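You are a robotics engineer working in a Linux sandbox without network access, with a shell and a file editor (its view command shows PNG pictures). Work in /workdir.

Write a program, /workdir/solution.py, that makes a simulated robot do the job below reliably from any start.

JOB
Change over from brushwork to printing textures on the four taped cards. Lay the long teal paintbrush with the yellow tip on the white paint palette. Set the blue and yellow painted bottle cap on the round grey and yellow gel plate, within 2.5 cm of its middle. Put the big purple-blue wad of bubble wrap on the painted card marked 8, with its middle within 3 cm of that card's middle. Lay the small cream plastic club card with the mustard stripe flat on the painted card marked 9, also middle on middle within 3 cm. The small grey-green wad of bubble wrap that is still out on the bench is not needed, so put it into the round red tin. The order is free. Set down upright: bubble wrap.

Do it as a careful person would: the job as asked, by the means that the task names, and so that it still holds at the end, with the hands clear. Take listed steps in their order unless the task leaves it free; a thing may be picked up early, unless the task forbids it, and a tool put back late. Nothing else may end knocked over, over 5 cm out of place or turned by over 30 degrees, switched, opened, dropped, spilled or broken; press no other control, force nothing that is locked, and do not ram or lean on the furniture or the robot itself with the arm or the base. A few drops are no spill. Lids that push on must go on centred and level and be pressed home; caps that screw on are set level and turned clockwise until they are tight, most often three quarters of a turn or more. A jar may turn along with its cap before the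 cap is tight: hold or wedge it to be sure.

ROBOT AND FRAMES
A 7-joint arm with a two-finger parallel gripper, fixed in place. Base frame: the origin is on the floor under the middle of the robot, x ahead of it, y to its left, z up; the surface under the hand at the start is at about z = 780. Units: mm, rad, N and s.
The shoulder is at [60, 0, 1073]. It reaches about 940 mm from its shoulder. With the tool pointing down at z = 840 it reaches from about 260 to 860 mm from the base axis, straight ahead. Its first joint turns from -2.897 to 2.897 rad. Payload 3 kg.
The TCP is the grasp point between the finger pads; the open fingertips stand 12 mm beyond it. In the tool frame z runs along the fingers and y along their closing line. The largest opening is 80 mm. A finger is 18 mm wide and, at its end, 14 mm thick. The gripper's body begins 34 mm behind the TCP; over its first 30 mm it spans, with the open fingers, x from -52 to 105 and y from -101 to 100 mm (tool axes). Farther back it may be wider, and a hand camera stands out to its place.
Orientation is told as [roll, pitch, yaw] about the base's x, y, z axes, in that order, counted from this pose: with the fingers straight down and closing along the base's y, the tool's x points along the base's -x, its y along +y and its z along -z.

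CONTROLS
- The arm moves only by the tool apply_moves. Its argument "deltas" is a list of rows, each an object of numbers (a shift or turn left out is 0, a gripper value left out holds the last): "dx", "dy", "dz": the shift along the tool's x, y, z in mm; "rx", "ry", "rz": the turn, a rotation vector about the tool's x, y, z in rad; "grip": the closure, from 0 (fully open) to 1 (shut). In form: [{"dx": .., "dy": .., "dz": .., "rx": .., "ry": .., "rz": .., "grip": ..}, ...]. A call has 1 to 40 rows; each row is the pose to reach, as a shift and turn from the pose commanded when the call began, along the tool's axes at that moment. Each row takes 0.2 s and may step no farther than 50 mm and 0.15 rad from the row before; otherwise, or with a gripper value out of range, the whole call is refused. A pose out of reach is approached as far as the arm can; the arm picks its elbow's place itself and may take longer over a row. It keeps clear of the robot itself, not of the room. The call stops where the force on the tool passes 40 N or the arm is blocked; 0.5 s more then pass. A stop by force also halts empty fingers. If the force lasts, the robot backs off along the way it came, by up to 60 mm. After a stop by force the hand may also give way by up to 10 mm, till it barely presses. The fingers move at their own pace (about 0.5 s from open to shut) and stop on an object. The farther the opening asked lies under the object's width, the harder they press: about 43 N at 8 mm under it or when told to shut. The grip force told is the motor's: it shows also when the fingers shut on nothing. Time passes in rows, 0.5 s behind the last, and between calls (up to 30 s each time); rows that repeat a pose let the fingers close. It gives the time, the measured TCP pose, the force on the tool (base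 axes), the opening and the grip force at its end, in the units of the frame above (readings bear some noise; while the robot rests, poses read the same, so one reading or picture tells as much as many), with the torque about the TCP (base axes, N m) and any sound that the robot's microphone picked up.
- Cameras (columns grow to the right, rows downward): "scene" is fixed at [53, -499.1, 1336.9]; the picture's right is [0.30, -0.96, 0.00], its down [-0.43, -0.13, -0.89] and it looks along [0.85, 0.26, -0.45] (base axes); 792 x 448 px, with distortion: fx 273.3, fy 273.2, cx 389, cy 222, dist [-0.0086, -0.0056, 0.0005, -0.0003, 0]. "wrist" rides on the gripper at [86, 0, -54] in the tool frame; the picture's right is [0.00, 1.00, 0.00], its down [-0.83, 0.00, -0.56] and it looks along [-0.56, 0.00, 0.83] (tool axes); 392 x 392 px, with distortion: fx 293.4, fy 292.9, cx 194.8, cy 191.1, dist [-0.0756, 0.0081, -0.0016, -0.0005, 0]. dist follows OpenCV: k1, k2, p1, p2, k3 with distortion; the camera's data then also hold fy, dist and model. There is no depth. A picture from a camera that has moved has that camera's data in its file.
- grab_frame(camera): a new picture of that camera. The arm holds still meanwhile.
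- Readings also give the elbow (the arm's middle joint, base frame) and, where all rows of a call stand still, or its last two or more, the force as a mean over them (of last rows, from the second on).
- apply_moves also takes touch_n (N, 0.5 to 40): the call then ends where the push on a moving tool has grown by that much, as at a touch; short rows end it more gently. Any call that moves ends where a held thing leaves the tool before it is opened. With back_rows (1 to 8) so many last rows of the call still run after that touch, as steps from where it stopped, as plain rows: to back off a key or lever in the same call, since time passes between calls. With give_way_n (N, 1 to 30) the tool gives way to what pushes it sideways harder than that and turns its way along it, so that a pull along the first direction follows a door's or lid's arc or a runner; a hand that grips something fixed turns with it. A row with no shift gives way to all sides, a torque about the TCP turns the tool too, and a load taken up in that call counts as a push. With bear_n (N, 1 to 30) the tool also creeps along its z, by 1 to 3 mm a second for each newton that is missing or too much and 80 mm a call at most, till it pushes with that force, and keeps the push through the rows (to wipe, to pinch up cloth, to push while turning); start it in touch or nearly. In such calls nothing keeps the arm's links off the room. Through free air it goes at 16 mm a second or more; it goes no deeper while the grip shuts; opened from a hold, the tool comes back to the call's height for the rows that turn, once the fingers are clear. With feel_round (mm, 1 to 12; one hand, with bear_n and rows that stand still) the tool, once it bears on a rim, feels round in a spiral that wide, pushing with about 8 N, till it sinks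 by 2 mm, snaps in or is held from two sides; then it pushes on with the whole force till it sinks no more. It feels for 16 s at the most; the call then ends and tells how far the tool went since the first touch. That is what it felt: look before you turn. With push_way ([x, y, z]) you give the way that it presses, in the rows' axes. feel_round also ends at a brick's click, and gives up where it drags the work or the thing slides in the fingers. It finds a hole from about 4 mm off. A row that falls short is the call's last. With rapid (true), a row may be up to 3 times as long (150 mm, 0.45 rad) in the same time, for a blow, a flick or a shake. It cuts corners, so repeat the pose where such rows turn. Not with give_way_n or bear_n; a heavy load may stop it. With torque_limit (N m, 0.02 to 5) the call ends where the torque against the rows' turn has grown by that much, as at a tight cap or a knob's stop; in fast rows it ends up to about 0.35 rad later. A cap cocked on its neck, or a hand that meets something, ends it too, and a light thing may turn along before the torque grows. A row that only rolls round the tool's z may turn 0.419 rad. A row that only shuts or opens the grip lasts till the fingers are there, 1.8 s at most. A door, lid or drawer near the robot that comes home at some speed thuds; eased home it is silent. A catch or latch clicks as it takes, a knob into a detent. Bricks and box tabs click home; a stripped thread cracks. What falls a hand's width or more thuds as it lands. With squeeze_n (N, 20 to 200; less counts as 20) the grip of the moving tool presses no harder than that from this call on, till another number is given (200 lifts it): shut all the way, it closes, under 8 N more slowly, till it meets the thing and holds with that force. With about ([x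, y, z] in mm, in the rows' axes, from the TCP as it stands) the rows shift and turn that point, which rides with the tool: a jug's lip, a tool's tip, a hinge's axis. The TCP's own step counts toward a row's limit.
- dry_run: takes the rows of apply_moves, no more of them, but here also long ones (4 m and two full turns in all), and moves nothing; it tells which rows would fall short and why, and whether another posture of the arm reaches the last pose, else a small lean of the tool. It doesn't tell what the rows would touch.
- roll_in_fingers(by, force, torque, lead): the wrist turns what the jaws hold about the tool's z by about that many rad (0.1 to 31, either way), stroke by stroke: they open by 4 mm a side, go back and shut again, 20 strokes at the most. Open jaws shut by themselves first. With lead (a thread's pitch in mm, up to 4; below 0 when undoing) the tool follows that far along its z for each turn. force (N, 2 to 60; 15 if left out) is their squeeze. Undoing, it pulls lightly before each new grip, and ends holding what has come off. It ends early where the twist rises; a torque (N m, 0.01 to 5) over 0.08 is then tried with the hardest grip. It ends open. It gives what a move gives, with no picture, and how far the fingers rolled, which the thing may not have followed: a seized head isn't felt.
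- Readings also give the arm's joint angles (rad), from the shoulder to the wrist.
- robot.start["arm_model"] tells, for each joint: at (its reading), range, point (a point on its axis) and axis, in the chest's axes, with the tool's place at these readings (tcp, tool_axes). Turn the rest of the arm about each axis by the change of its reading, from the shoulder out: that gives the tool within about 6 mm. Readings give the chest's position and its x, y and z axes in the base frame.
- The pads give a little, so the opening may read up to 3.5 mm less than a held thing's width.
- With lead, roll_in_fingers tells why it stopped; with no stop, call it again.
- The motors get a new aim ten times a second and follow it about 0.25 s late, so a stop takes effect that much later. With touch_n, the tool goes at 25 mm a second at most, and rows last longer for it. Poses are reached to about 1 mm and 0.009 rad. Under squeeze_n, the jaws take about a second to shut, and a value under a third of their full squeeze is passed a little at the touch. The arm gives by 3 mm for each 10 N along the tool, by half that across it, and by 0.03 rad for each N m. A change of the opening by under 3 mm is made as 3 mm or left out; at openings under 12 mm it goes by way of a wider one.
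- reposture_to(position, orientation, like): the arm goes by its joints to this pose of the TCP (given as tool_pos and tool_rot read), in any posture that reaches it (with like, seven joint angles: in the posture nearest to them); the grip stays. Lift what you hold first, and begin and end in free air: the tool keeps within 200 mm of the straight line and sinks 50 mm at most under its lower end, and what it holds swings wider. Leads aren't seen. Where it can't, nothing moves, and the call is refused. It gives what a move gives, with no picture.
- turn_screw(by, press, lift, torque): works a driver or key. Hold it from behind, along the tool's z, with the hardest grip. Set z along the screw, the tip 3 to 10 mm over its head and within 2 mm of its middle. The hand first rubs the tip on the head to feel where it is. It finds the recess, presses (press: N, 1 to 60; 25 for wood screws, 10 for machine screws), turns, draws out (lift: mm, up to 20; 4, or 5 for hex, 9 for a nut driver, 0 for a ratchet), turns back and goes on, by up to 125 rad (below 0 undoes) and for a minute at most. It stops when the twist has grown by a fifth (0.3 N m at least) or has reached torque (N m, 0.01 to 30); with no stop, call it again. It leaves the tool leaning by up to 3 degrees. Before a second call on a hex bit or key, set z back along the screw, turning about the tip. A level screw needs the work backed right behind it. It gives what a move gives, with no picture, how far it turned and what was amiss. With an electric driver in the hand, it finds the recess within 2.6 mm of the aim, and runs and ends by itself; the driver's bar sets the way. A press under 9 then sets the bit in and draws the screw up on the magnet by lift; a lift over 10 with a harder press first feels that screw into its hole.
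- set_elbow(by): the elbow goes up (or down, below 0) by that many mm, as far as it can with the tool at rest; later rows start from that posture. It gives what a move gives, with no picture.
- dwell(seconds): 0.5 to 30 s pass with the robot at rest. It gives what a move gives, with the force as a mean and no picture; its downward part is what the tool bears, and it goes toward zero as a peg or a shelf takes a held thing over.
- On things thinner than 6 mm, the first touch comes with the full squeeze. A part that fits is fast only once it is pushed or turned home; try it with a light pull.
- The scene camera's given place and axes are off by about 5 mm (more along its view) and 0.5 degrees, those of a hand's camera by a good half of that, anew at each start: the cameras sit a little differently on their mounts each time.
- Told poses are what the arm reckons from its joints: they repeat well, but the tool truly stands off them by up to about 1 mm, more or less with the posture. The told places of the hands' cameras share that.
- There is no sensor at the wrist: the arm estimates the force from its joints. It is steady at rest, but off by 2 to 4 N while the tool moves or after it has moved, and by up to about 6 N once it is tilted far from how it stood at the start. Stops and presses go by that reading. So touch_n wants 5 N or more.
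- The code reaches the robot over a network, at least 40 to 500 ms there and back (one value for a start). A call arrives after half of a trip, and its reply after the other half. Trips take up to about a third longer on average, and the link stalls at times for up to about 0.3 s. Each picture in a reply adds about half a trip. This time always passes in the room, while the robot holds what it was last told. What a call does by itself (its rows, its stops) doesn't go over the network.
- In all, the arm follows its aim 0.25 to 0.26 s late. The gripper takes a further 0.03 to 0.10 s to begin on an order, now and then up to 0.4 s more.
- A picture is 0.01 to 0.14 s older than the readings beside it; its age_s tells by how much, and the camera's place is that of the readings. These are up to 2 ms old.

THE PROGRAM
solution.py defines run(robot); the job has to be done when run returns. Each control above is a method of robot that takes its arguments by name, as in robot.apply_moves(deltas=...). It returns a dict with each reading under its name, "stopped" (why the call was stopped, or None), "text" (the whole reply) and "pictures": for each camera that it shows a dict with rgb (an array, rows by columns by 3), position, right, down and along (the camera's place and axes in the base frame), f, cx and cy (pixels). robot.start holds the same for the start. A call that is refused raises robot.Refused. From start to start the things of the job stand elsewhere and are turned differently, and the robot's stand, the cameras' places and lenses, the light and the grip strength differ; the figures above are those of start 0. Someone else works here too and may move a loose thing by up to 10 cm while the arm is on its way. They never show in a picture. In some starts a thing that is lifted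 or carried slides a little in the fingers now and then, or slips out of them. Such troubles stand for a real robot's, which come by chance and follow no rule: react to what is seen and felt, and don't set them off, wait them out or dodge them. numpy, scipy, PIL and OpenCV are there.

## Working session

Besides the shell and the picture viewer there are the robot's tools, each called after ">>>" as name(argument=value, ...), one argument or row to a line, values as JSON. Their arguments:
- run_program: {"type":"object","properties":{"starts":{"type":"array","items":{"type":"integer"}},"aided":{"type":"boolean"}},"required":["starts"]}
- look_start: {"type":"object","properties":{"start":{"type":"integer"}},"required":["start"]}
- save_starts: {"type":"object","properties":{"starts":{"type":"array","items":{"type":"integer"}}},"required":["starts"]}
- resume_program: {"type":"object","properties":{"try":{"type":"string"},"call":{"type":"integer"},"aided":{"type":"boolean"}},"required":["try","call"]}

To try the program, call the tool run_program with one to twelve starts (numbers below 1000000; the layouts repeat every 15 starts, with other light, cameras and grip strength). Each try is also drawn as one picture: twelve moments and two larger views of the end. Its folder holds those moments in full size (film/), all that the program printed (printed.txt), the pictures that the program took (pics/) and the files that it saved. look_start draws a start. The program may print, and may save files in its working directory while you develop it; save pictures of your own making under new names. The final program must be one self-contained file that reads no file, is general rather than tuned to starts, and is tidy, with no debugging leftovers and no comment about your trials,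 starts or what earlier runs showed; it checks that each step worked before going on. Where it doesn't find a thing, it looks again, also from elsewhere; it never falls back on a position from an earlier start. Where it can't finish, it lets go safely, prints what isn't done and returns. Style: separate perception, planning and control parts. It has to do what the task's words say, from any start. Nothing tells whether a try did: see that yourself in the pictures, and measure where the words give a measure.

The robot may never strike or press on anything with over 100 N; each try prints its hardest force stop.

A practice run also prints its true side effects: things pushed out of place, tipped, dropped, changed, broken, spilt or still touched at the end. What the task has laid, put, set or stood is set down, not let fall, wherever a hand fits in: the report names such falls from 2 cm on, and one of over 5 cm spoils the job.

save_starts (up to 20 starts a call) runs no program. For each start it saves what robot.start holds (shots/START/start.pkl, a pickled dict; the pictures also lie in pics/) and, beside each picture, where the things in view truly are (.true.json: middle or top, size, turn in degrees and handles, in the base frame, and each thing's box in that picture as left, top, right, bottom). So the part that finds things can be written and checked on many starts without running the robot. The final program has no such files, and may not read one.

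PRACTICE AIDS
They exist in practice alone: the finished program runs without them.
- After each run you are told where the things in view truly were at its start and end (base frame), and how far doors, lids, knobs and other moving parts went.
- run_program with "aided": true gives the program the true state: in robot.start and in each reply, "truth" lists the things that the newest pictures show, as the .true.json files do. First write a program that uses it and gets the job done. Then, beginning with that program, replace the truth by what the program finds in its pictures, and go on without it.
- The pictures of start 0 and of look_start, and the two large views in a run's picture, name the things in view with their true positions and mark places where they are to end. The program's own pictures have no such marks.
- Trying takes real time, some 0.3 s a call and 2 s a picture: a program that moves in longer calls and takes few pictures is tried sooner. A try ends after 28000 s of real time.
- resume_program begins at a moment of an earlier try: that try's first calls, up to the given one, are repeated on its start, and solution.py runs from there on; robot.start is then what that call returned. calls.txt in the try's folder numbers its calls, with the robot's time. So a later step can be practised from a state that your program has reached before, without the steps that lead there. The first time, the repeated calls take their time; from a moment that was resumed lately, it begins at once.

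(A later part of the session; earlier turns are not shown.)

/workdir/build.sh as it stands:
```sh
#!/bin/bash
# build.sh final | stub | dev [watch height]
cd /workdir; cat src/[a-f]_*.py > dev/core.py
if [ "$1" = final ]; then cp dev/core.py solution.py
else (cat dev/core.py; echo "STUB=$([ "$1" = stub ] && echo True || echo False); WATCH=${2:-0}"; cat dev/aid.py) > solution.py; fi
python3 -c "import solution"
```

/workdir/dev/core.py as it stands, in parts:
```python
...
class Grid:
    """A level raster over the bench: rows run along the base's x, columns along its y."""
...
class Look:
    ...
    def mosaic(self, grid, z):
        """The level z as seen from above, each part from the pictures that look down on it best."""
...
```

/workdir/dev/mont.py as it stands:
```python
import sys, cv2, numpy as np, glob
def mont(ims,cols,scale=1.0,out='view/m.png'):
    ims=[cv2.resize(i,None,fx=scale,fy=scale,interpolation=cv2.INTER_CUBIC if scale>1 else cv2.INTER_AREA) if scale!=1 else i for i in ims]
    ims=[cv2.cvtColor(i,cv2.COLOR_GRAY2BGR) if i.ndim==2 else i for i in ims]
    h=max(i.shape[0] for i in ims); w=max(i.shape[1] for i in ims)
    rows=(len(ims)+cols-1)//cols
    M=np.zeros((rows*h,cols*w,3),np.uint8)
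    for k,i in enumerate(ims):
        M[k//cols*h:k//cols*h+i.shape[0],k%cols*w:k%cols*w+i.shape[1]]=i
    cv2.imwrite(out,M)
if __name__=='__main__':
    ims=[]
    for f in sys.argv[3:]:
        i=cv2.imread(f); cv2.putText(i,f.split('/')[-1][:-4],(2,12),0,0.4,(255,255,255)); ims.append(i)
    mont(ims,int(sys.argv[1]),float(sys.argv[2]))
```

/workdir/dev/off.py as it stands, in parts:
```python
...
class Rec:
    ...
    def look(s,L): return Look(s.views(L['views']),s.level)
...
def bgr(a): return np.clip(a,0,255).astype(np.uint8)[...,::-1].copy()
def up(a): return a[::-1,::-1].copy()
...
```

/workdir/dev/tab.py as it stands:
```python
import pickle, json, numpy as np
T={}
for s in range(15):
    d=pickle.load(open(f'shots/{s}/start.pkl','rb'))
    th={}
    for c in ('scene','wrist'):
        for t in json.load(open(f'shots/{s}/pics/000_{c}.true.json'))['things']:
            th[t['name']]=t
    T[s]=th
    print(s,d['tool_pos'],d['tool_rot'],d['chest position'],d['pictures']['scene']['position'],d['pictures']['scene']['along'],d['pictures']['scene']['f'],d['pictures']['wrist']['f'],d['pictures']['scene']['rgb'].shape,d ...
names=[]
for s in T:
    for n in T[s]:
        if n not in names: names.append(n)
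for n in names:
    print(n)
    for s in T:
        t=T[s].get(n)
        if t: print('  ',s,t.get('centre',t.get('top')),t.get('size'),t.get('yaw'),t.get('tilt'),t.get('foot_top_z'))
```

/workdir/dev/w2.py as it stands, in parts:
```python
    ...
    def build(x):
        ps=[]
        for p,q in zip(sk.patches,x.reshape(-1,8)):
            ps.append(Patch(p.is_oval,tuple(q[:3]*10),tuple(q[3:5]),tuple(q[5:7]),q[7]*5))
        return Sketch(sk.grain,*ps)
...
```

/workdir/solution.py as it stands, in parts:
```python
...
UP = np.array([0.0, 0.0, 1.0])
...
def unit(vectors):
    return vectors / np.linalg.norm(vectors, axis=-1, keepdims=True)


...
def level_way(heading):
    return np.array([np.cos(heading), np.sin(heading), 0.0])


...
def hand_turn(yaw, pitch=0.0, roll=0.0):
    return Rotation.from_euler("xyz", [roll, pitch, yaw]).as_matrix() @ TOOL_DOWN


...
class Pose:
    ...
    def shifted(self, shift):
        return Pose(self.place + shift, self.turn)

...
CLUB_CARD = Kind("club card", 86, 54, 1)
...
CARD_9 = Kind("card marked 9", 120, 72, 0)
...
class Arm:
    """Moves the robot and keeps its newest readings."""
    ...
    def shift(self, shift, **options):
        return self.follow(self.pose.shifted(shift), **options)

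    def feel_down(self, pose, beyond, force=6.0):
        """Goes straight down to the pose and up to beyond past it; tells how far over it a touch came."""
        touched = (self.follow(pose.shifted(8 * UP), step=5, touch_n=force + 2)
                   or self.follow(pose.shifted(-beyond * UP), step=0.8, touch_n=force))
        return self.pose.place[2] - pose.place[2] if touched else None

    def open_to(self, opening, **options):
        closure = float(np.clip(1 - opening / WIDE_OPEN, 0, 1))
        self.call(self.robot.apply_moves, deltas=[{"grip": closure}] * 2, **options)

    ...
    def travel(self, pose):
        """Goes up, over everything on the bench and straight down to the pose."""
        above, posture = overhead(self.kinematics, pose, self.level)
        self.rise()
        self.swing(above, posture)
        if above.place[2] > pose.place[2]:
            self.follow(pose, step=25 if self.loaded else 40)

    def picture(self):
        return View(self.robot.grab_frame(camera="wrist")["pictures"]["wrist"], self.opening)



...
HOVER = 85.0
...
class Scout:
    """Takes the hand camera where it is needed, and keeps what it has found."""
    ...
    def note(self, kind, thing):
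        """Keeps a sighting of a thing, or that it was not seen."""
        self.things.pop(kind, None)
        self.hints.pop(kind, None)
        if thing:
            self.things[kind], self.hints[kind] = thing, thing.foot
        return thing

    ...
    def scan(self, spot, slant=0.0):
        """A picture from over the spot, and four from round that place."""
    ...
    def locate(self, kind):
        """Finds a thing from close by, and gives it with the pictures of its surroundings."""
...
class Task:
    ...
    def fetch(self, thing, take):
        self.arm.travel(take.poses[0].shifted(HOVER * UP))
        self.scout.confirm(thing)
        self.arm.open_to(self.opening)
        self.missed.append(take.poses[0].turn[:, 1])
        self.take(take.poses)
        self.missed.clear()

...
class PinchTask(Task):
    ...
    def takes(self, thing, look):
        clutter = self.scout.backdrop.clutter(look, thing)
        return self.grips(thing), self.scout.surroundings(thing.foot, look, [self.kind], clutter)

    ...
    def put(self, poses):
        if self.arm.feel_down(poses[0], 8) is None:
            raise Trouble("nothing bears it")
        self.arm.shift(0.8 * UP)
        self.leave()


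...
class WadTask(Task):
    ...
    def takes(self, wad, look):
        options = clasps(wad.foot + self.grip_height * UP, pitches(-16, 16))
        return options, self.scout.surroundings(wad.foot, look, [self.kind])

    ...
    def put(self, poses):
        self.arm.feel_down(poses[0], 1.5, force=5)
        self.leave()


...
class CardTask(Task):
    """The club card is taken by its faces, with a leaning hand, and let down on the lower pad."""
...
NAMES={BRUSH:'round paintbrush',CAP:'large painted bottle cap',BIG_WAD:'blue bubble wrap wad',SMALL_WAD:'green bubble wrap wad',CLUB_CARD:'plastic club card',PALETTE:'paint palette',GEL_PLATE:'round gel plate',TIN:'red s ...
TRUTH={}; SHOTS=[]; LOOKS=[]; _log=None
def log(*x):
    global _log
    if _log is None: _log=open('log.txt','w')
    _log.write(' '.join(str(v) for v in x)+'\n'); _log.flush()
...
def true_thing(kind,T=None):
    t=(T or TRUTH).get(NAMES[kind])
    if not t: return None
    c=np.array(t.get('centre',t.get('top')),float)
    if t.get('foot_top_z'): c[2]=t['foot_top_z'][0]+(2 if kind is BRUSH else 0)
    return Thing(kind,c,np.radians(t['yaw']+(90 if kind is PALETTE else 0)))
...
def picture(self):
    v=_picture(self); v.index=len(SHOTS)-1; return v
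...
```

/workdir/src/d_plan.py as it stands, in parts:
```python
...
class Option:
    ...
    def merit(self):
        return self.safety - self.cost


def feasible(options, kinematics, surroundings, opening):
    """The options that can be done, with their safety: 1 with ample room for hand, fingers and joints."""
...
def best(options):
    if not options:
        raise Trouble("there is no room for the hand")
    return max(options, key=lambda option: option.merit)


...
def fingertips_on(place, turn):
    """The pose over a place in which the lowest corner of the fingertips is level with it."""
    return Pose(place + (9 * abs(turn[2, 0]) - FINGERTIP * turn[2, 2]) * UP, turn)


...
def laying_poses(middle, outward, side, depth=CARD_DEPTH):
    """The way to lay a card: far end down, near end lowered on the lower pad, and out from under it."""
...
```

View /workdir/view/m.png

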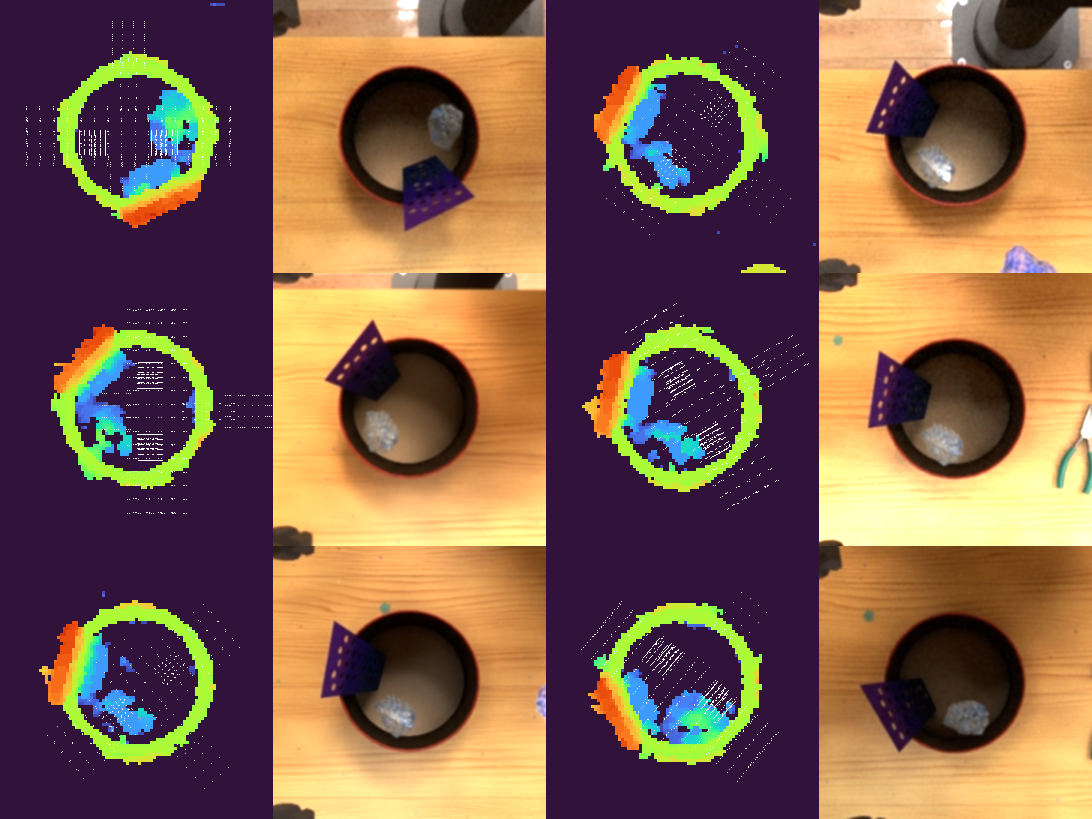

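```bash
cd /workdir && python3 - <<'E'
def sub(f,a,b,n=1):
    s=open(f).read(); assert s.count(a)>=1,(f,a); open(f,'w').write(s.replace(a,b,n))
sub('src/d_plan.py',"return self.safety - self.cost","return np.sqrt(self.safety) - self.cost")
E
cat > dev/x.sh <<'E'
#!/bin/bash
cd /workdir; ./build.sh dev 0; echo "$2" >> solution.py; cat dev/xlib.py dev/$1.py >> solution.py; python3 -c "import solution"
E
cat > dev/xlib.py <<'E'

def print(*x): log("!!",*x)
def quick(robot):
    arm=Arm(robot); scout=Scout(arm)
    for k in NAMES:
        if NAMES[k] in TRUTH: scout.note(k,true_thing(k))
    return arm,scout
def T(kind): return true_thing(kind)
def show(kind): t=TRUTH[NAMES[kind]]; print(kind.name,t['centre'],t['yaw'],t['tilt'])
def card_to(arm,scout,place,heading,flip=False):
    task=CardTask(arm,scout); card,look=scout.locate(CLUB_CARD)
    take=best(task.feasible(*task.takes(card,look),task.opening)); task.fetch(card,take)
    poses=laying_poses(np.array(place,float),level_way(heading),take.hold*(-1 if flip else 1))
    arm.travel(poses[0].shifted(HOVER*UP)); task.put(poses); arm.open_to(80); show(CLUB_CARD)
E
cat > dev/x4.py <<'E'
def drag(arm,shift,force=8,back=20):
    c=T(CLUB_CARD); way=unit(np.array(shift,float))
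    pose=fingertips_on(np.array([*c.foot[:2],783.])-back*way,hand_turn(np.arctan2(way[1],way[0])))
    arm.open_to(12); arm.travel(pose.shifted(20*UP)); print('touch',arm.feel_down(pose,8))
    for part in range(6):
        arm.shift(np.array(shift)/6,step=8,bear_n=force); arm.picture(); show(CLUB_CARD)
    arm.shift(60*UP); arm.open_to(80)
def _run(robot):
    arm,scout=quick(robot)
    card_to(arm,scout,(540,-50,780),np.pi,True)
    scout.scan(T(CLUB_CARD).foot); show(CLUB_CARD)
    drag(arm,T(CARD_9).foot*[1,1,0]-T(CLUB_CARD).foot*[1,1,0]); scout.scan(T(CLUB_CARD).foot); show(CLUB_CARD)
E
dev/x.sh x4; python3 dev/tab.py | awk '/^(red scrap|blue bubble|green bubble|large painted|small)/{f=1;print;next} /^[a-z]/{f=0} f' | grep -E "^[a-z]|^   0 "
```

```text
large painted bottle cap
   0 [449.0, 432.0, 784.0] [31.0, 31.0, 9.0] -19.0 0 [780.0, 789.0]
blue bubble wrap wad
   0 [470.0, 161.0, 823.0] [70.0, 66.0, 86.0] -89.0 0 [780.0, 866.0]
green bubble wrap wad
   0 [413.0, 322.0, 817.0] [34.0, 40.0, 74.0] 20.0 0 [780.0, 854.0]
red scrap tin
   0 [416.0, -172.0, 819.0] [141.0, 141.0, 78.0] -18.0 0 [780.0, 858.0]
```

View /workdir/start0/pics/000_scene.png

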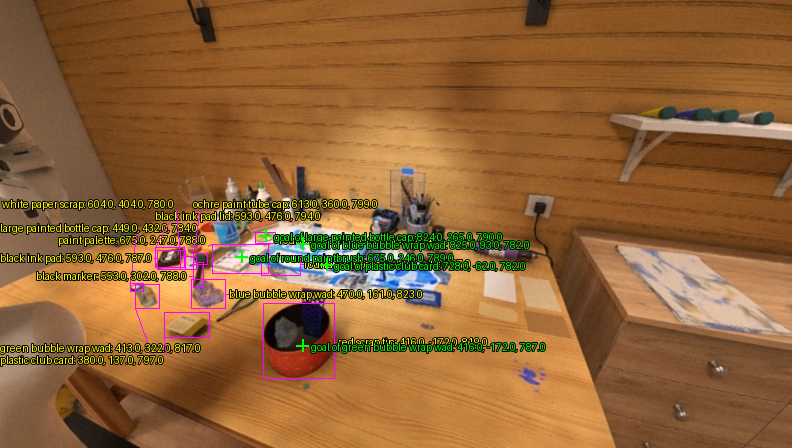

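```bash
cd /workdir && sed -i 's/(540,-50,780),np.pi,True/(545,-62,780),np.pi\/2,True/; s/back=20/back=10/' dev/x4.py && dev/x.sh x4
```

```text
(no output)
```

>>> run_program(
  starts=[0],
  aided=true,
)

```text
start 0: the program ran to its end; ended at 128 s after 59 calls; force stops 1, the hardest at 40 N; side effects: washi tape was pushed out of place; picture: runs/023_start0/film.png
truly, at the start (base frame, mm): round paintbrush middle [682.0, 92.0, 787.0], turned 75.0 degrees; paint palette middle [675.0, 247.0, 788.0], turned -89.0 degrees; large painted bottle cap middle [449.0, 432.0, 784.0], turned -19.0 degrees; round gel plate middle [824.0, 265.0, 784.0], turned -90.0 degrees; blue bubble wrap wad middle [470.0, 161.0, 823.0], turned -89.0 degrees; number 8 card top [825.0, 93.0, 782.0], turned -90.0 degrees; green bubble wrap wad middle [413.0, 322.0, 817.0], turned 20.0 degrees; red scrap tin middle [416.0, -172.0, 819.0], turned -18.0 degrees; plastic club card middle [380.0, 137.0, 797.0], turned -90.0 degrees; number 9 card top [728.0, -62.0, 782.0], turned -90.0 degrees; black marker middle [553.0, 302.0, 788.0], turned -137.0 degrees; black ink pad lid middle [593.0, 476.0, 794.0], turned -138.0 degrees; ochre paint tube cap middle [613.0, 360.0, 799.0], turned 118.0 degrees; white paper scrap middle [604.0, 404.0, 780.0], its own corners [[570.0, 409.0, 780.0], [578.0, 344.0, 780.0], [633.0, 420.0, 780.0], [633.0, 447.0, 780.0]], 100% lying open; black ink pad middle [593.0, 476.0, 787.0], turned -138.0 degrees; punch button middle [662.0, 443.0, 808.0], slid to -0.0 (shut 0.0, open 4.0)
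truly, at the end (base frame, mm): 
truly, parts that move: punch button slides from 0 (shut) to 4 (open) mm: -0 at the start, -0 to -0 on the way, -0 at the end; pliers handle turns from 0 (shut) to 40 (open) degrees: 4.4 at the start, 4.4 to 4.4 on the way, 4.4 at the end
```

```bash
cd /workdir && cut -c1-190 runs/023_start0/log.txt
```

```text
  find club card 5 m0.30 r-0.84 [382.2 133.6 791.8] -90  true [380. 137. 796.] -90 err 4.1 t2.1
  support 0.0
16 apply [382.6, 92.1, 884.5] [0.49 0.   0.01] F [0.9, -0.6, 1.3] w 80.0 0.1   
  find club card 1 m0.26 r-0.48 [384.3 138.  791.8] -90  true [380. 137. 796.] -90 err 4.5 t0.5
18 apply [382.2, 91.8, 883.8] [0.49 0.   0.  ] F [0.5, 0.0, 1.1] w 22.8 0.0   
19 apply [382.5, 92.1, 807.1] [ 0.49  0.   -0.  ] F [2.2, 0.4, 1.7] w 22.8 0.1 {'touch_n': 7}  
20 apply [382.1, 90.9, 803.2] [ 0.49  0.   -0.  ] F [3.0, -0.2, 2.1] w 22.8 0.2 {'touch_n': 5} stopped in row 7: the force on the tool changed by as much a 
21 apply [381.9, 100.2, 803.1] [0.49 0.   0.  ] F [1.6, 0.7, 0.4] w 22.8 0.1   
22 apply [383.3, 99.5, 805.0] [0.5 0.  0. ] F [1.0, 2.0, 4.7] w 14.4 18.1 {'squeeze_n': 20}  
      * plastic[379.0, 161.0, 820.0] y-90.0 t63 was [381.0, 138.0, 797.0]
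23 apply [381.1, 139.2, 861.8] [ 0.48 -0.   -0.  ] F [1.7, -0.8, -0.1] w 0.2 43.2   
      * plastic[379.0, 161.0, 818.0] y-90.0 t62 was [379.0, 161.0, 820.0]
24 apply [381.3, 138.6, 860.7] [ 0.48 -0.   -0.  ] F [1.7, -2.0, 5.1] w 0.2 42.9   
      * plastic[379.0, 159.0, 817.0] y-90.0 t58 was [379.0, 161.0, 818.0]
25 apply [381.2, 139.0, 859.4] [ 0.48 -0.   -0.  ] F [1.2, 0.9, 1.5] w 12.2 0.0   
      * plastic[379.0, 163.0, 818.0] y-90.0 t61 was [379.0, 159.0, 817.0]
26 apply [381.0, 149.1, 853.9] [ 0.48 -0.   -0.  ] F [2.6, -0.1, 1.4] w 12.2 0.1   
      * plastic[379.0, 167.0, 819.0] y-90.0 t63 was [379.0, 163.0, 818.0]
27 apply [381.0, 148.9, 854.1] [ 0.48 -0.   -0.  ] F [2.4, -0.4, 1.4] w 0.4 43.1 {'squeeze_n': 20}  
      * plastic[380.0, 167.0, 880.0] y-90.0 t63 was [379.0, 167.0, 819.0]
28 apply [381.1, 148.6, 914.3] [ 0.48 -0.   -0.  ] F [1.0, -0.6, 0.5] w 0.4 43.0   
      * plastic[380.0, 167.0, 995.0] y-90.0 t63 was [380.0, 167.0, 880.0]
      * plastic[544.0, -70.0, 997.0] y90.0 t130 was [380.0, 167.0, 995.0]
      * plastic[543.0, -70.0, 896.0] y90.0 t130 was [544.0, -70.0, 997.0]
31 apply [544.2, -43.5, 928.5] [-0.7  0.   0. ] F [1.1, 0.1, -0.3] w 0.4 42.7   
      * plastic[544.0, -70.0, 818.0] y90.0 t130 was [543.0, -70.0, 896.0]
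32 apply [546.1, -43.1, 850.2] [-0.7 -0.  -0. ] F [1.3, 1.0, -0.3] w 0.4 43.0 {'touch_n': 7}  
      * plastic[544.0, -69.0, 813.0] y90.0 t131 was [544.0, -70.0, 818.0]
33 apply [545.4, -41.9, 844.6] [-0.71  0.   -0.  ] F [2.3, 0.5, 0.1] w 0.4 43.1 {'touch_n': 5} stopped in row 12: the force on the tool changed by as much  
34 apply [544.6, -42.9, 845.4] [-0.7  0.   0. ] F [1.9, 1.5, 1.1] w 0.4 42.9   
      * plastic[543.0, -66.0, 809.0] y90.0 t139 was [543.0, -70.0, 813.0]
35 apply [545.1, -42.7, 845.1] [-0.7  -0.01  0.  ] F [2.2, 0.0, -0.1] w 24.4 0.1   
      * plastic[543.0, -62.0, 781.0] y90.0 t180 was [543.0, -66.0, 809.0]
36 apply [545.0, -1.4, 807.0] [-0.52  0.01 -0.  ] F [0.7, 0.9, 0.8] w 24.4 0.0   
37 apply [544.4, -1.9, 867.1] [-0.52  0.01 -0.  ] F [1.6, 0.7, -0.7] w 24.4 0.1   
38 apply [544.4, -1.8, 866.8] [-0.52  0.01 -0.  ] F [1.7, 0.9, -1.0] w 80.0 0.0   
!! club card [543.0, -62.0, 781.0] 90.0 180
      * washi[373.0, 96.0, 788.0] y-102.0 t0 was [380.0, 150.0, 788.0]
!! club card [543.0, -62.0, 781.0] 90.0 180
52 apply [532.8, -62.4, 814.5] [-0.  0. -0.] F [1.6, 0.5, -0.1] w 11.9 0.1   
53 apply [532.5, -62.5, 803.3] [ 0. -0.  0.] F [1.1, 0.0, 0.9] w 11.9 0.1 {'touch_n': 8.0}  
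54 apply [533.7, -62.2, 793.6] [-0.  0. -0.] F [0.9, 1.1, 0.3] w 11.9 0.0 {'touch_n': 6.0} stopped in row 17: the force on the tool changed by as much  
!! touch -1.3999999999999773
      * plastic[571.0, -62.0, 781.0] y91.0 t180 was [543.0, -62.0, 781.0]
55 apply [564.1, -61.7, 793.6] [-0. -0. -0.] F [-1.5, 2.0, 9.0] w 11.9 0.1 {'bear_n': 8}  
!! club card [571.0, -62.0, 781.0] 91.0 180
      * plastic[593.0, -63.0, 781.0] y96.0 t180 was [571.0, -62.0, 781.0]
57 apply [593.0, -62.0, 793.6] [0. 0. 0.] F [-3.3, 0.8, 8.4] w 11.9 0.1 {'bear_n': 8}  
!! club card [593.0, -63.0, 781.0] 96.0 180
59 apply [613.9, -61.9, 794.3] [0. 0. 0.] F [0.5, 0.9, 1.7] w 12.0 0.0 {'bear_n': 8} stopped in row 4: the force on the tool passed its limit at  
!!   r=_follow(self,*a,**k)
  File "solution.py", line 1080, in follow
    return any(self.call(self.robot.apply_moves, deltas=[self.row(pose) for pose in way[first:first + 40]],
                         **options) for first in range(0, len(way), 40))
  File "solution.py", line 1080, in <genexpr>
    return any(self.call(self.robot.apply_moves, deltas=[self.row(pose) for pose in way[first:first + 40]],
               ~~~~~~~~~^^^^^^^^^^^^^^^^^^^^^^^^^^^^^^^^^^^^^^^^^^^^^^^^^^^^^^^^^^^^^^^^^^^^^^^^^^^^^^^^^^^
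                         **options) for first in range(0, len(way), 40))
                         ^^^^^^^^^^
  File "solution.py", line 1063, in call
    raise Trouble(f"the arm was stopped: {stop}")
<run_path>.Trouble: the arm was stopped: stopped in row 4: the force on the tool passed its limit at 40 N (the readings are from after the stop); the commanded pose is now the measured one

end cpu 9
```

```bash
cd /workdir && ls runs/023_start0/pics | tail -30; python3 dev/mont.py 3 1 $(ls runs/023_start0/pics/*wrist.png | tail -7 | sed -n '1p;3p;7p')
```

```text
000_wrist.json
000_wrist.png
002_wrist.json
002_wrist.png
004_wrist.json
004_wrist.png
007_wrist.json
007_wrist.png
009_wrist.json
009_wrist.png
011_wrist.json
011_wrist.png
015_wrist.json
015_wrist.png
021_wrist.json
021_wrist.png
054_wrist.json
054_wrist.png
056_wrist.json
056_wrist.png
058_wrist.json
058_wrist.png
061_wrist.json
061_wrist.png
063_wrist.json
063_wrist.png
073_wrist.json
073_wrist.png
075_wrist.json
075_wrist.png
```

View /workdir/view/m.png

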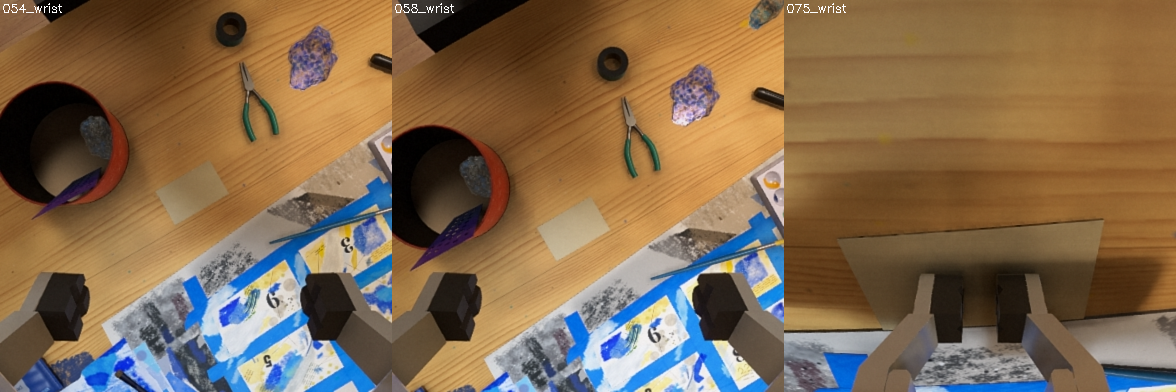

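```bash
cd /workdir && cat > dev/p7.py <<'E'
exec(open('/workdir/dev/off.py').read())
ims=[]
for d in sys.argv[1:]:
    r=Rec(d); look=r.look(r.looks[0]); g=Grid((60,-500),(1060,850),2.5)
    ims.append(up(bgr(look.mosaic(g,r.level)[0])))
mont(ims,2,1)
E
python3 dev/p7.py runs/022_start5[4678]
```

```text
(no output)
```

View /workdir/view/m.png

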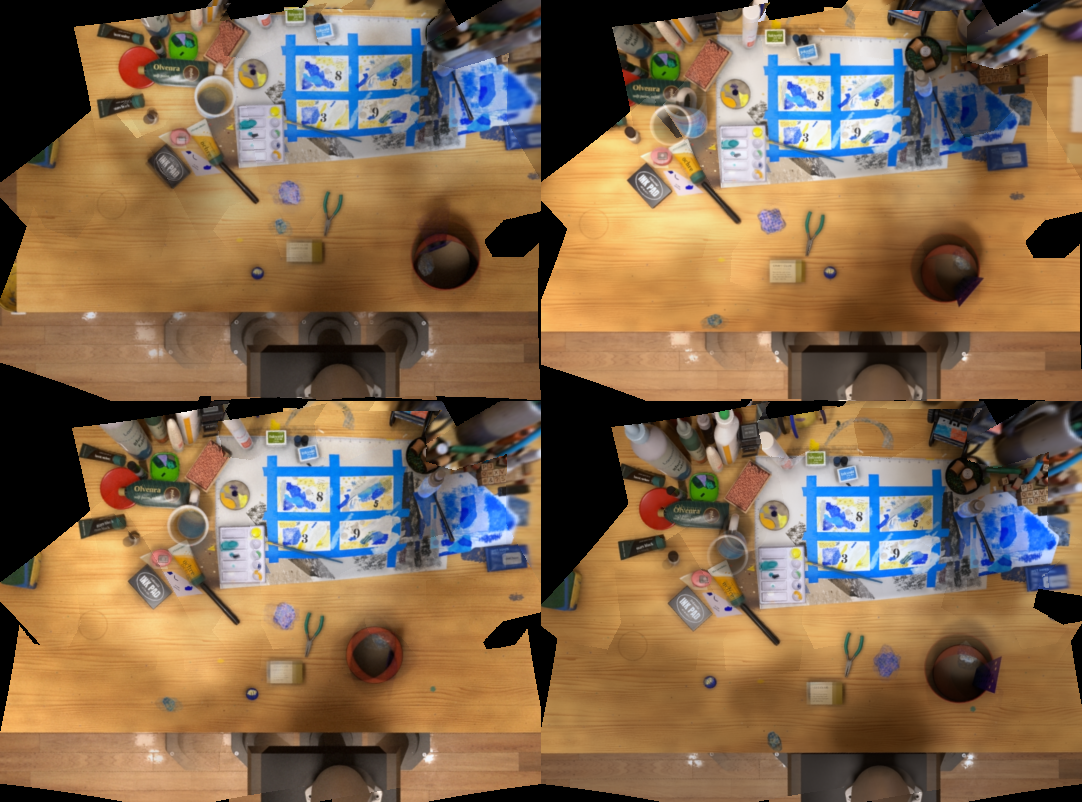

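```bash
cd /workdir; ls; cat build.sh; wc -l src/*.py; cat src/a_head.py src/b_views.py
```

```text
build.sh
dev
pics
runs
shots
solution.py
src
start0
view
#!/bin/bash
# build.sh final | stub | dev [watch height]
cd /workdir; cat src/[a-f]_*.py > dev/core.py
if [ "$1" = final ]; then cp dev/core.py solution.py
else (cat dev/core.py; echo "STUB=$([ "$1" = stub ] && echo True || echo False); WATCH=${2:-0}"; cat dev/aid.py) > solution.py; fi
python3 -c "import solution"
  137 src/a_head.py
  219 src/b_views.py
  246 src/c_find.py
  161 src/c_wads.py
  252 src/d_plan.py
  118 src/e_arm.py
  436 src/f_job.py
 1569 total
"""Changes the bench over from brushwork to printing textures.

Parts: geometry, perception, planning, control, and the job that ties them together.
Lengths are in mm, angles in rad and places in the robot's base frame.
"""
import contextlib
import functools
import itertools
from dataclasses import dataclass, replace

import cv2
import numpy as np
from scipy import fft, ndimage, optimize
from scipy.spatial.transform import Rotation

# ======================================================================== geometry

UP = np.array([0.0, 0.0, 1.0])
ALL_ROUND = np.radians(np.arange(0, 360, 10))
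TOOL_DOWN = np.diag([-1.0, 1.0, -1.0])
CAMERA_PLACE = np.array([86.0, 0.0, -54.0])
CAMERA_AXES = np.array([[0.0, -0.827, -0.562], [1.0, 0.0, 0.0], [0.0, -0.562, 0.827]])
CAMERA_TILT = np.arcsin(0.562)
WIDE_OPEN = 80.0
FINGERTIP = 12.0
FINGER_THICKNESS = 14.0
ROUGH_LEVEL = 780.0
BENCH_MIDDLE, BENCH_REACH = np.array([550.0, 180.0, ROUGH_LEVEL]), 620.0


class Trouble(Exception):
    """A step did not go as it should."""


def unit(vectors):
    return vectors / np.linalg.norm(vectors, axis=-1, keepdims=True)


def wrapped(angle):
    return (angle + np.pi) % (2 * np.pi) - np.pi


def level_way(heading):
    return np.array([np.cos(heading), np.sin(heading), 0.0])


def turned(places, angle):
    return places @ np.array([[np.cos(angle), np.sin(angle)], [-np.sin(angle), np.cos(angle)]])


def apart(first, second):
    """The distance between two places as seen from above."""
    return np.linalg.norm(np.asarray(first)[..., :2] - np.asarray(second)[..., :2], axis=-1)


def hand_turn(yaw, pitch=0.0, roll=0.0):
    return Rotation.from_euler("xyz", [roll, pitch, yaw]).as_matrix() @ TOOL_DOWN


@dataclass(frozen=True)
class Pose:
    """The place of the TCP and the tool's axes (as columns)."""
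    place: np.ndarray
    turn: np.ndarray

    def shifted(self, shift):
        return Pose(self.place + shift, self.turn)

    def at_height(self, z):
        return self.shifted((z - self.place[2]) * UP)


class Grid:
    """A level raster over the bench: rows run along the base's x, columns along its y."""

    def __init__(self, low, high, step):
        self.low, self.step = np.array(low[:2], float), step
        self.shape = tuple(int(n) + 1 for n in np.round((np.array(high[:2]) - self.low) / step))

    @classmethod
    def around(cls, middle, reach, step):
        return cls(np.array(middle[:2]) - reach, np.array(middle[:2]) + reach, step)

    def places(self):
        return self.place(np.moveaxis(np.indices(self.shape), 0, -1))

    def points(self, z):
        return np.dstack([self.places(), np.broadcast_to(z, self.shape)])

    def place(self, cell):
        return self.low + self.step * np.asarray(cell, float)

    def cell(self, place):
        return (np.asarray(place)[..., :2] - self.low) / self.step


@dataclass(frozen=True)
class Kind:
    """A kind of thing, with its size."""
    name: str
    length: float
    width: float
    height: float
    is_round: bool = False


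BRUSH = Kind("paintbrush", 200, 8, 8)
CAP = Kind("bottle cap", 31, 31, 9, True)
BIG_WAD = Kind("purple-blue wad", 70, 70, 86, True)
SMALL_WAD = Kind("grey-green wad", 40, 40, 74, True)
CLUB_CARD = Kind("club card", 86, 54, 1)
PALETTE = Kind("palette", 144, 114, 12)
GEL_PLATE = Kind("gel plate", 76, 76, 5, True)
TIN = Kind("red tin", 141, 141, 78, True)
CARD_8 = Kind("card marked 8", 120, 72, 0)
CARD_9 = Kind("card marked 9", 120, 72, 0)


@dataclass(frozen=True)
class Thing:
    """A thing as it was seen: the place under its middle, and the heading of its length or of its tip."""
    kind: Kind
    foot: np.ndarray
    heading: float = 0.0
    toppled: bool = False

    @property
    def top(self):
        return self.foot + (self.kind.width if self.toppled else self.kind.height) * UP

    def beyond(self, places):
        """How far places lie outside the thing's outline; negative inside."""
        offset = turned(np.asarray(places)[..., :2] - self.foot[:2], -self.heading)
        if self.kind.is_round and not self.toppled:
            return np.linalg.norm(offset, axis=-1) - self.kind.width / 2
        size = np.array([self.kind.height if self.toppled else self.kind.length, self.kind.width])
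        return (np.abs(offset) - size / 2).max(-1)

# ======================================================================== perception: pictures

WOOD = np.array([176.0, 128.0, 72.0])


def hue(rgb):
    """Red and blue against green, as logarithms: a colour without its lightness."""
    logs = np.log(np.asarray(rgb, np.float32) + 8)
    return logs[..., ::2] - logs[..., 1:2]


def unlike(hues, other):
    return np.linalg.norm(hues - other, axis=-1)


def vivid(rgb):
    """Colours with their hue stressed, since light and shade tell less about a thing."""
    rgb = np.asarray(rgb, np.float32)
    return 2 * rgb - rgb.mean(-1, keepdims=True)


class View:
    """One picture of the hand camera, with the camera's place."""

    def __init__(self, picture, opening):
        self.raw, self.gains = np.asarray(picture["rgb"], np.uint8), np.ones(3, np.float32)
        self.told_place = np.array(picture["position"], float)
        axes = np.column_stack([picture["right"], picture["down"], picture["along"]])
        self.told_axes = Rotation.from_matrix(axes).as_matrix()
        self.matrix = np.array([[picture["f"], 0, picture["cx"]],
                                [0, picture.get("fy", picture["f"]), picture["cy"]], [0, 0, 1]])
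        self.lens = np.array(picture.get("dist", np.zeros(5)), float)
        self.place, self.axes = self.told_place, self.told_axes
        self.clear = self.without_fingers(opening)

    def rgb(self):
        return cv2.GaussianBlur(self.raw * self.gains, (0, 0), 0.8)

    def vivid(self):
        return vivid(self.rgb)

    def correct(self, mount):
        """Applies the mount's error: a shift and a turn in the camera's own axes."""
        self.place = self.told_place + self.told_axes @ mount[:3]
        self.axes = self.told_axes @ Rotation.from_rotvec(mount[3:]).as_matrix()
        return self

    def without_fingers(self, opening):
        """The mask of the pixels that the fingers leave clear."""
        clear = np.ones(self.raw.shape[:2], np.uint8)
        for side in (-1, 1):
            corners = np.array([[x, side * (opening / 2 + y), z] for x in (-14, 14)
                                for y, z in ((-3, 15), (18, 15), (-3, -34), (34, -34))])
            pixels = self.pixels((corners - CAMERA_PLACE) @ CAMERA_AXES)
            cv2.fillConvexPoly(clear, cv2.convexHull(pixels.astype(np.int32)), 0)
        return clear

    def pixels(self, local):
        depth = np.maximum(local[..., 2], 1.0)
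        x, y = np.clip(local[..., 0] / depth, -1.5, 1.5), np.clip(local[..., 1] / depth, -1.5, 1.5)
        k1, k2, p1, p2, k3 = self.lens
        r2 = x * x + y * y
        gain = 1 + r2 * (k1 + r2 * (k2 + r2 * k3))
        bent = np.stack([x * gain + 2 * p1 * x * y + p2 * (r2 + 2 * x * x),
                         y * gain + 2 * p2 * x * y + p1 * (r2 + 2 * y * y)], -1)
        return bent * self.matrix.diagonal()[:2] + self.matrix[:2, 2]

    def project(self, points):
        return self.pixels((points - self.place) @ self.axes)

    def local_rays(self, pixels):
        flat = cv2.undistortPoints(np.asarray(pixels, float).reshape(-1, 1, 2), self.matrix, self.lens)[:, 0]
        return unit(np.column_stack([flat, np.ones(len(flat))]))

    def sample(self, points, image):
        """A map made from the picture at a raster of points, and which of them are seen."""
        pixels = self.project(points).astype(np.float32)
        values = cv2.remap(image, pixels, None, cv2.INTER_LINEAR, borderMode=cv2.BORDER_REPLICATE)
        return values, cv2.remap(self.clear, pixels, None, cv2.INTER_NEAREST) > 0

    def places_seen(self, z):
        """For each pixel, the place where its line of sight meets the level z."""
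        pixels = np.moveaxis(np.indices(self.clear.shape)[::-1], 0, -1)
        rays = self.local_rays(pixels).reshape(*self.clear.shape, 3) @ self.axes.T
        return self.place[:2] + rays[..., :2] * (z - self.place[2]) / np.minimum(rays[..., 2:], -0.01)

    def target(self, z):
        """Where the middle of the picture meets the level z."""
        return self.place + self.axes[:, 2] * (z - self.place[2]) / self.axes[2, 2]

    def steepness(self, points):
        """The cosine of the angle by which the sight of points leans off the vertical."""
        return unit(self.place - points)[..., 2]

    def shows(self, points, border):
        """Which points lie clear of the fingers and by a border inside the picture."""
        inner = cv2.erode(self.clear, np.ones((2 * border + 1,) * 2, np.uint8), borderValue=0)
        return ndimage.map_coordinates(inner, self.project(points).T[::-1], order=0) > 0

    def from_level(self, z):
        """The homography from the level z to the undistorted picture."""
        return self.matrix @ self.axes.T @ np.column_stack([[1, 0, 0], [0, 1, 0], z * UP - self.place])


class Look:
    """Pictures of one part of the bench."""

    def __init__(self, views, level):
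        self.views, self.level = views, level

    def mosaic(self, grid, z):
        """The level z as seen from above, each part from the pictures that look down on it best."""
        points = grid.points(z)
        total, weights = 0, 0
        for view in self.views:
            values, seen = view.sample(points, view.rgb)
            weight = (seen * view.steepness(points) ** 20)[..., None]
            total, weights = total + weight * values, weights + weight
        return (total / (weights + 1e-30)).astype(np.float32), weights[..., 0] > 0

    def best_views(self, point, count=5):
        showing = [view for view in self.views if view.shows(point[None], 5)[0]]
        showing.sort(key=lambda view: -view.steepness(point))
        return [view for view in showing[:count] if view.steepness(point) > 0.88 * showing[0].steepness(point)]


def white_balance(views):
    """The gains for red, green and blue that give the bench's wood its known colour."""
    hues = np.vstack([hue(view.raw[::4, ::4]).reshape(-1, 2) for view in views])
    wood = hue(WOOD)
    for reach in (0.3, 0.25, 0.2, 0.15):
        wood = np.median(hues[unlike(hues, wood) < reach], 0)
    return np.exp(np.insert(hue(WOOD) - wood, 1, 0))


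def matched_rays(views):
    """Features seen in two pictures: the pictures' numbers and the rays in their cameras' axes."""
    sift, matcher = cv2.SIFT_create(900, contrastThreshold=0.015, enable_precise_upscale=True), cv2.BFMatcher()
    found = []
    for view in views:
        grey = cv2.cvtColor(view.raw, cv2.COLOR_RGB2GRAY)
        spots, looks = sift.detectAndCompute(grey, view.clear)
        found.append((view.local_rays([spot.pt for spot in spots]), looks) if len(spots) > 1 else None)
    matches = []
    for i, j in itertools.combinations(range(len(views)), 2):
        if found[i] and found[j] and 50 < np.linalg.norm(views[i].place - views[j].place) < 400:
            for best, second in matcher.knnMatch(found[i][1], found[j][1], k=2):
                if best.distance < 0.7 * second.distance:
                    matches.append([i, j, *found[i][0][best.queryIdx], *found[j][0][best.trainIdx]])
    matches = np.array(matches).reshape(-1, 8)
    return matches[:, 0].astype(int), matches[:, 1].astype(int), matches[:, 2:5], matches[:, 5:]


def calibrate(views):
    """The error of the hand camera's mount, and the bench's level, from overlapping pictures."""
    first, second, rays_1, rays_2 = matched_rays(views)

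    def meet(mount):
        places = np.array([view.correct(mount).place for view in views])
        axes = np.array([view.axes for view in views])
        a, b = np.einsum("nij,nj->ni", axes[first], rays_1), np.einsum("nij,nj->ni", axes[second], rays_2)
        base, normal = places[second] - places[first], np.cross(a, b)
        size = np.linalg.norm(normal, axis=1) + 1e-6
        depth = np.sum(np.cross(base, b) * normal, 1) / size ** 2
        return np.sum(base * normal, 1) / size, places[first, 2] + a[:, 2] * depth

    def misfit(mount):
        return np.concatenate([meet(mount)[0][good], mount / [3, 3, 3, 0.006, 0.006, 0.006]])

    mount = np.zeros(6)
    for limit in (12.0, 2.0):
        gaps, heights = meet(mount)
        good = (np.abs(gaps) < limit) & (np.abs(heights - ROUGH_LEVEL - 50) < 100)
        if good.sum() < 30:
            raise Trouble("the pictures have too little in common")
        mount = optimize.least_squares(misfit, mount, loss="soft_l1", f_scale=0.5,
                                       x_scale=[1, 1, 1, 0.003, 0.003, 0.003]).x
    heights = meet(mount)[1][good]
    near = np.abs(heights[:, None] - heights) < 2
    return mount, float(np.median(heights[near[near.sum(1).argmax()]]))


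def fine_detail(view):
    """The undistorted picture's fine detail, with the mask of clear pixels as a fourth channel."""
    image = np.log(view.rgb + 12)
    detail = image - cv2.GaussianBlur(image, (0, 0), 4)
    return cv2.undistort(np.dstack([detail, view.clear.astype(np.float32)]), view.matrix, view.lens)


def raised_points(views, level):
    """Points on the raised things in the first view, by sweeping a level plane through all views."""
    def overlap(a, b):
        return cv2.GaussianBlur(np.einsum("ijk,ijk->ij", a[..., :3], b[..., :3]), (0, 0), 2.2)

    main, details = views[0], [fine_detail(view) for view in views]
    grain = 0.015 ** 2
    own = overlap(details[0], details[0]) + grain
    heights = np.concatenate([-np.geomspace(800, 12, 22), np.arange(-4, 60, 4), np.arange(60, 200, 3)])
    scores = []
    for z in level + heights:
        likeness = []
        for view, detail in zip(views[1:], details[1:]):
            warp = view.from_level(z) @ np.linalg.inv(main.from_level(z))
            moved = cv2.warpPerspective(detail, warp, own.shape[::-1], flags=cv2.INTER_LINEAR | cv2.WARP_INVERSE_MAP)
            likeness.append((moved[..., 3] > 0.99) * overlap(details[0], moved)
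                            / np.sqrt(own * (overlap(moved, moved) + grain)))
        scores.append((np.sum(likeness, 0) - np.min(likeness, 0)) / (len(likeness) - 1))
    scores = np.array(scores)
    found, best = heights[scores.argmax(0)], scores.max(0)
    rival = np.where(np.abs(heights[:, None, None] - found) > 20, scores, -1).max(0)
    sure = (best > 0.6) & (best > rival + 0.1) & (details[0][..., 3] > 0.99)
    found = cv2.filterSpeckles(np.where(sure, found, -999).astype(np.int16), -999, 40, 6)[0]
    rows, columns = np.nonzero(found >= 12)
    rays = np.column_stack([columns, rows, np.ones(len(rows))]) @ np.linalg.inv(main.matrix).T @ main.axes.T
    return main.place + rays * ((level + found[rows, columns] - main.place[2]) / rays[:, 2])[:, None]
```

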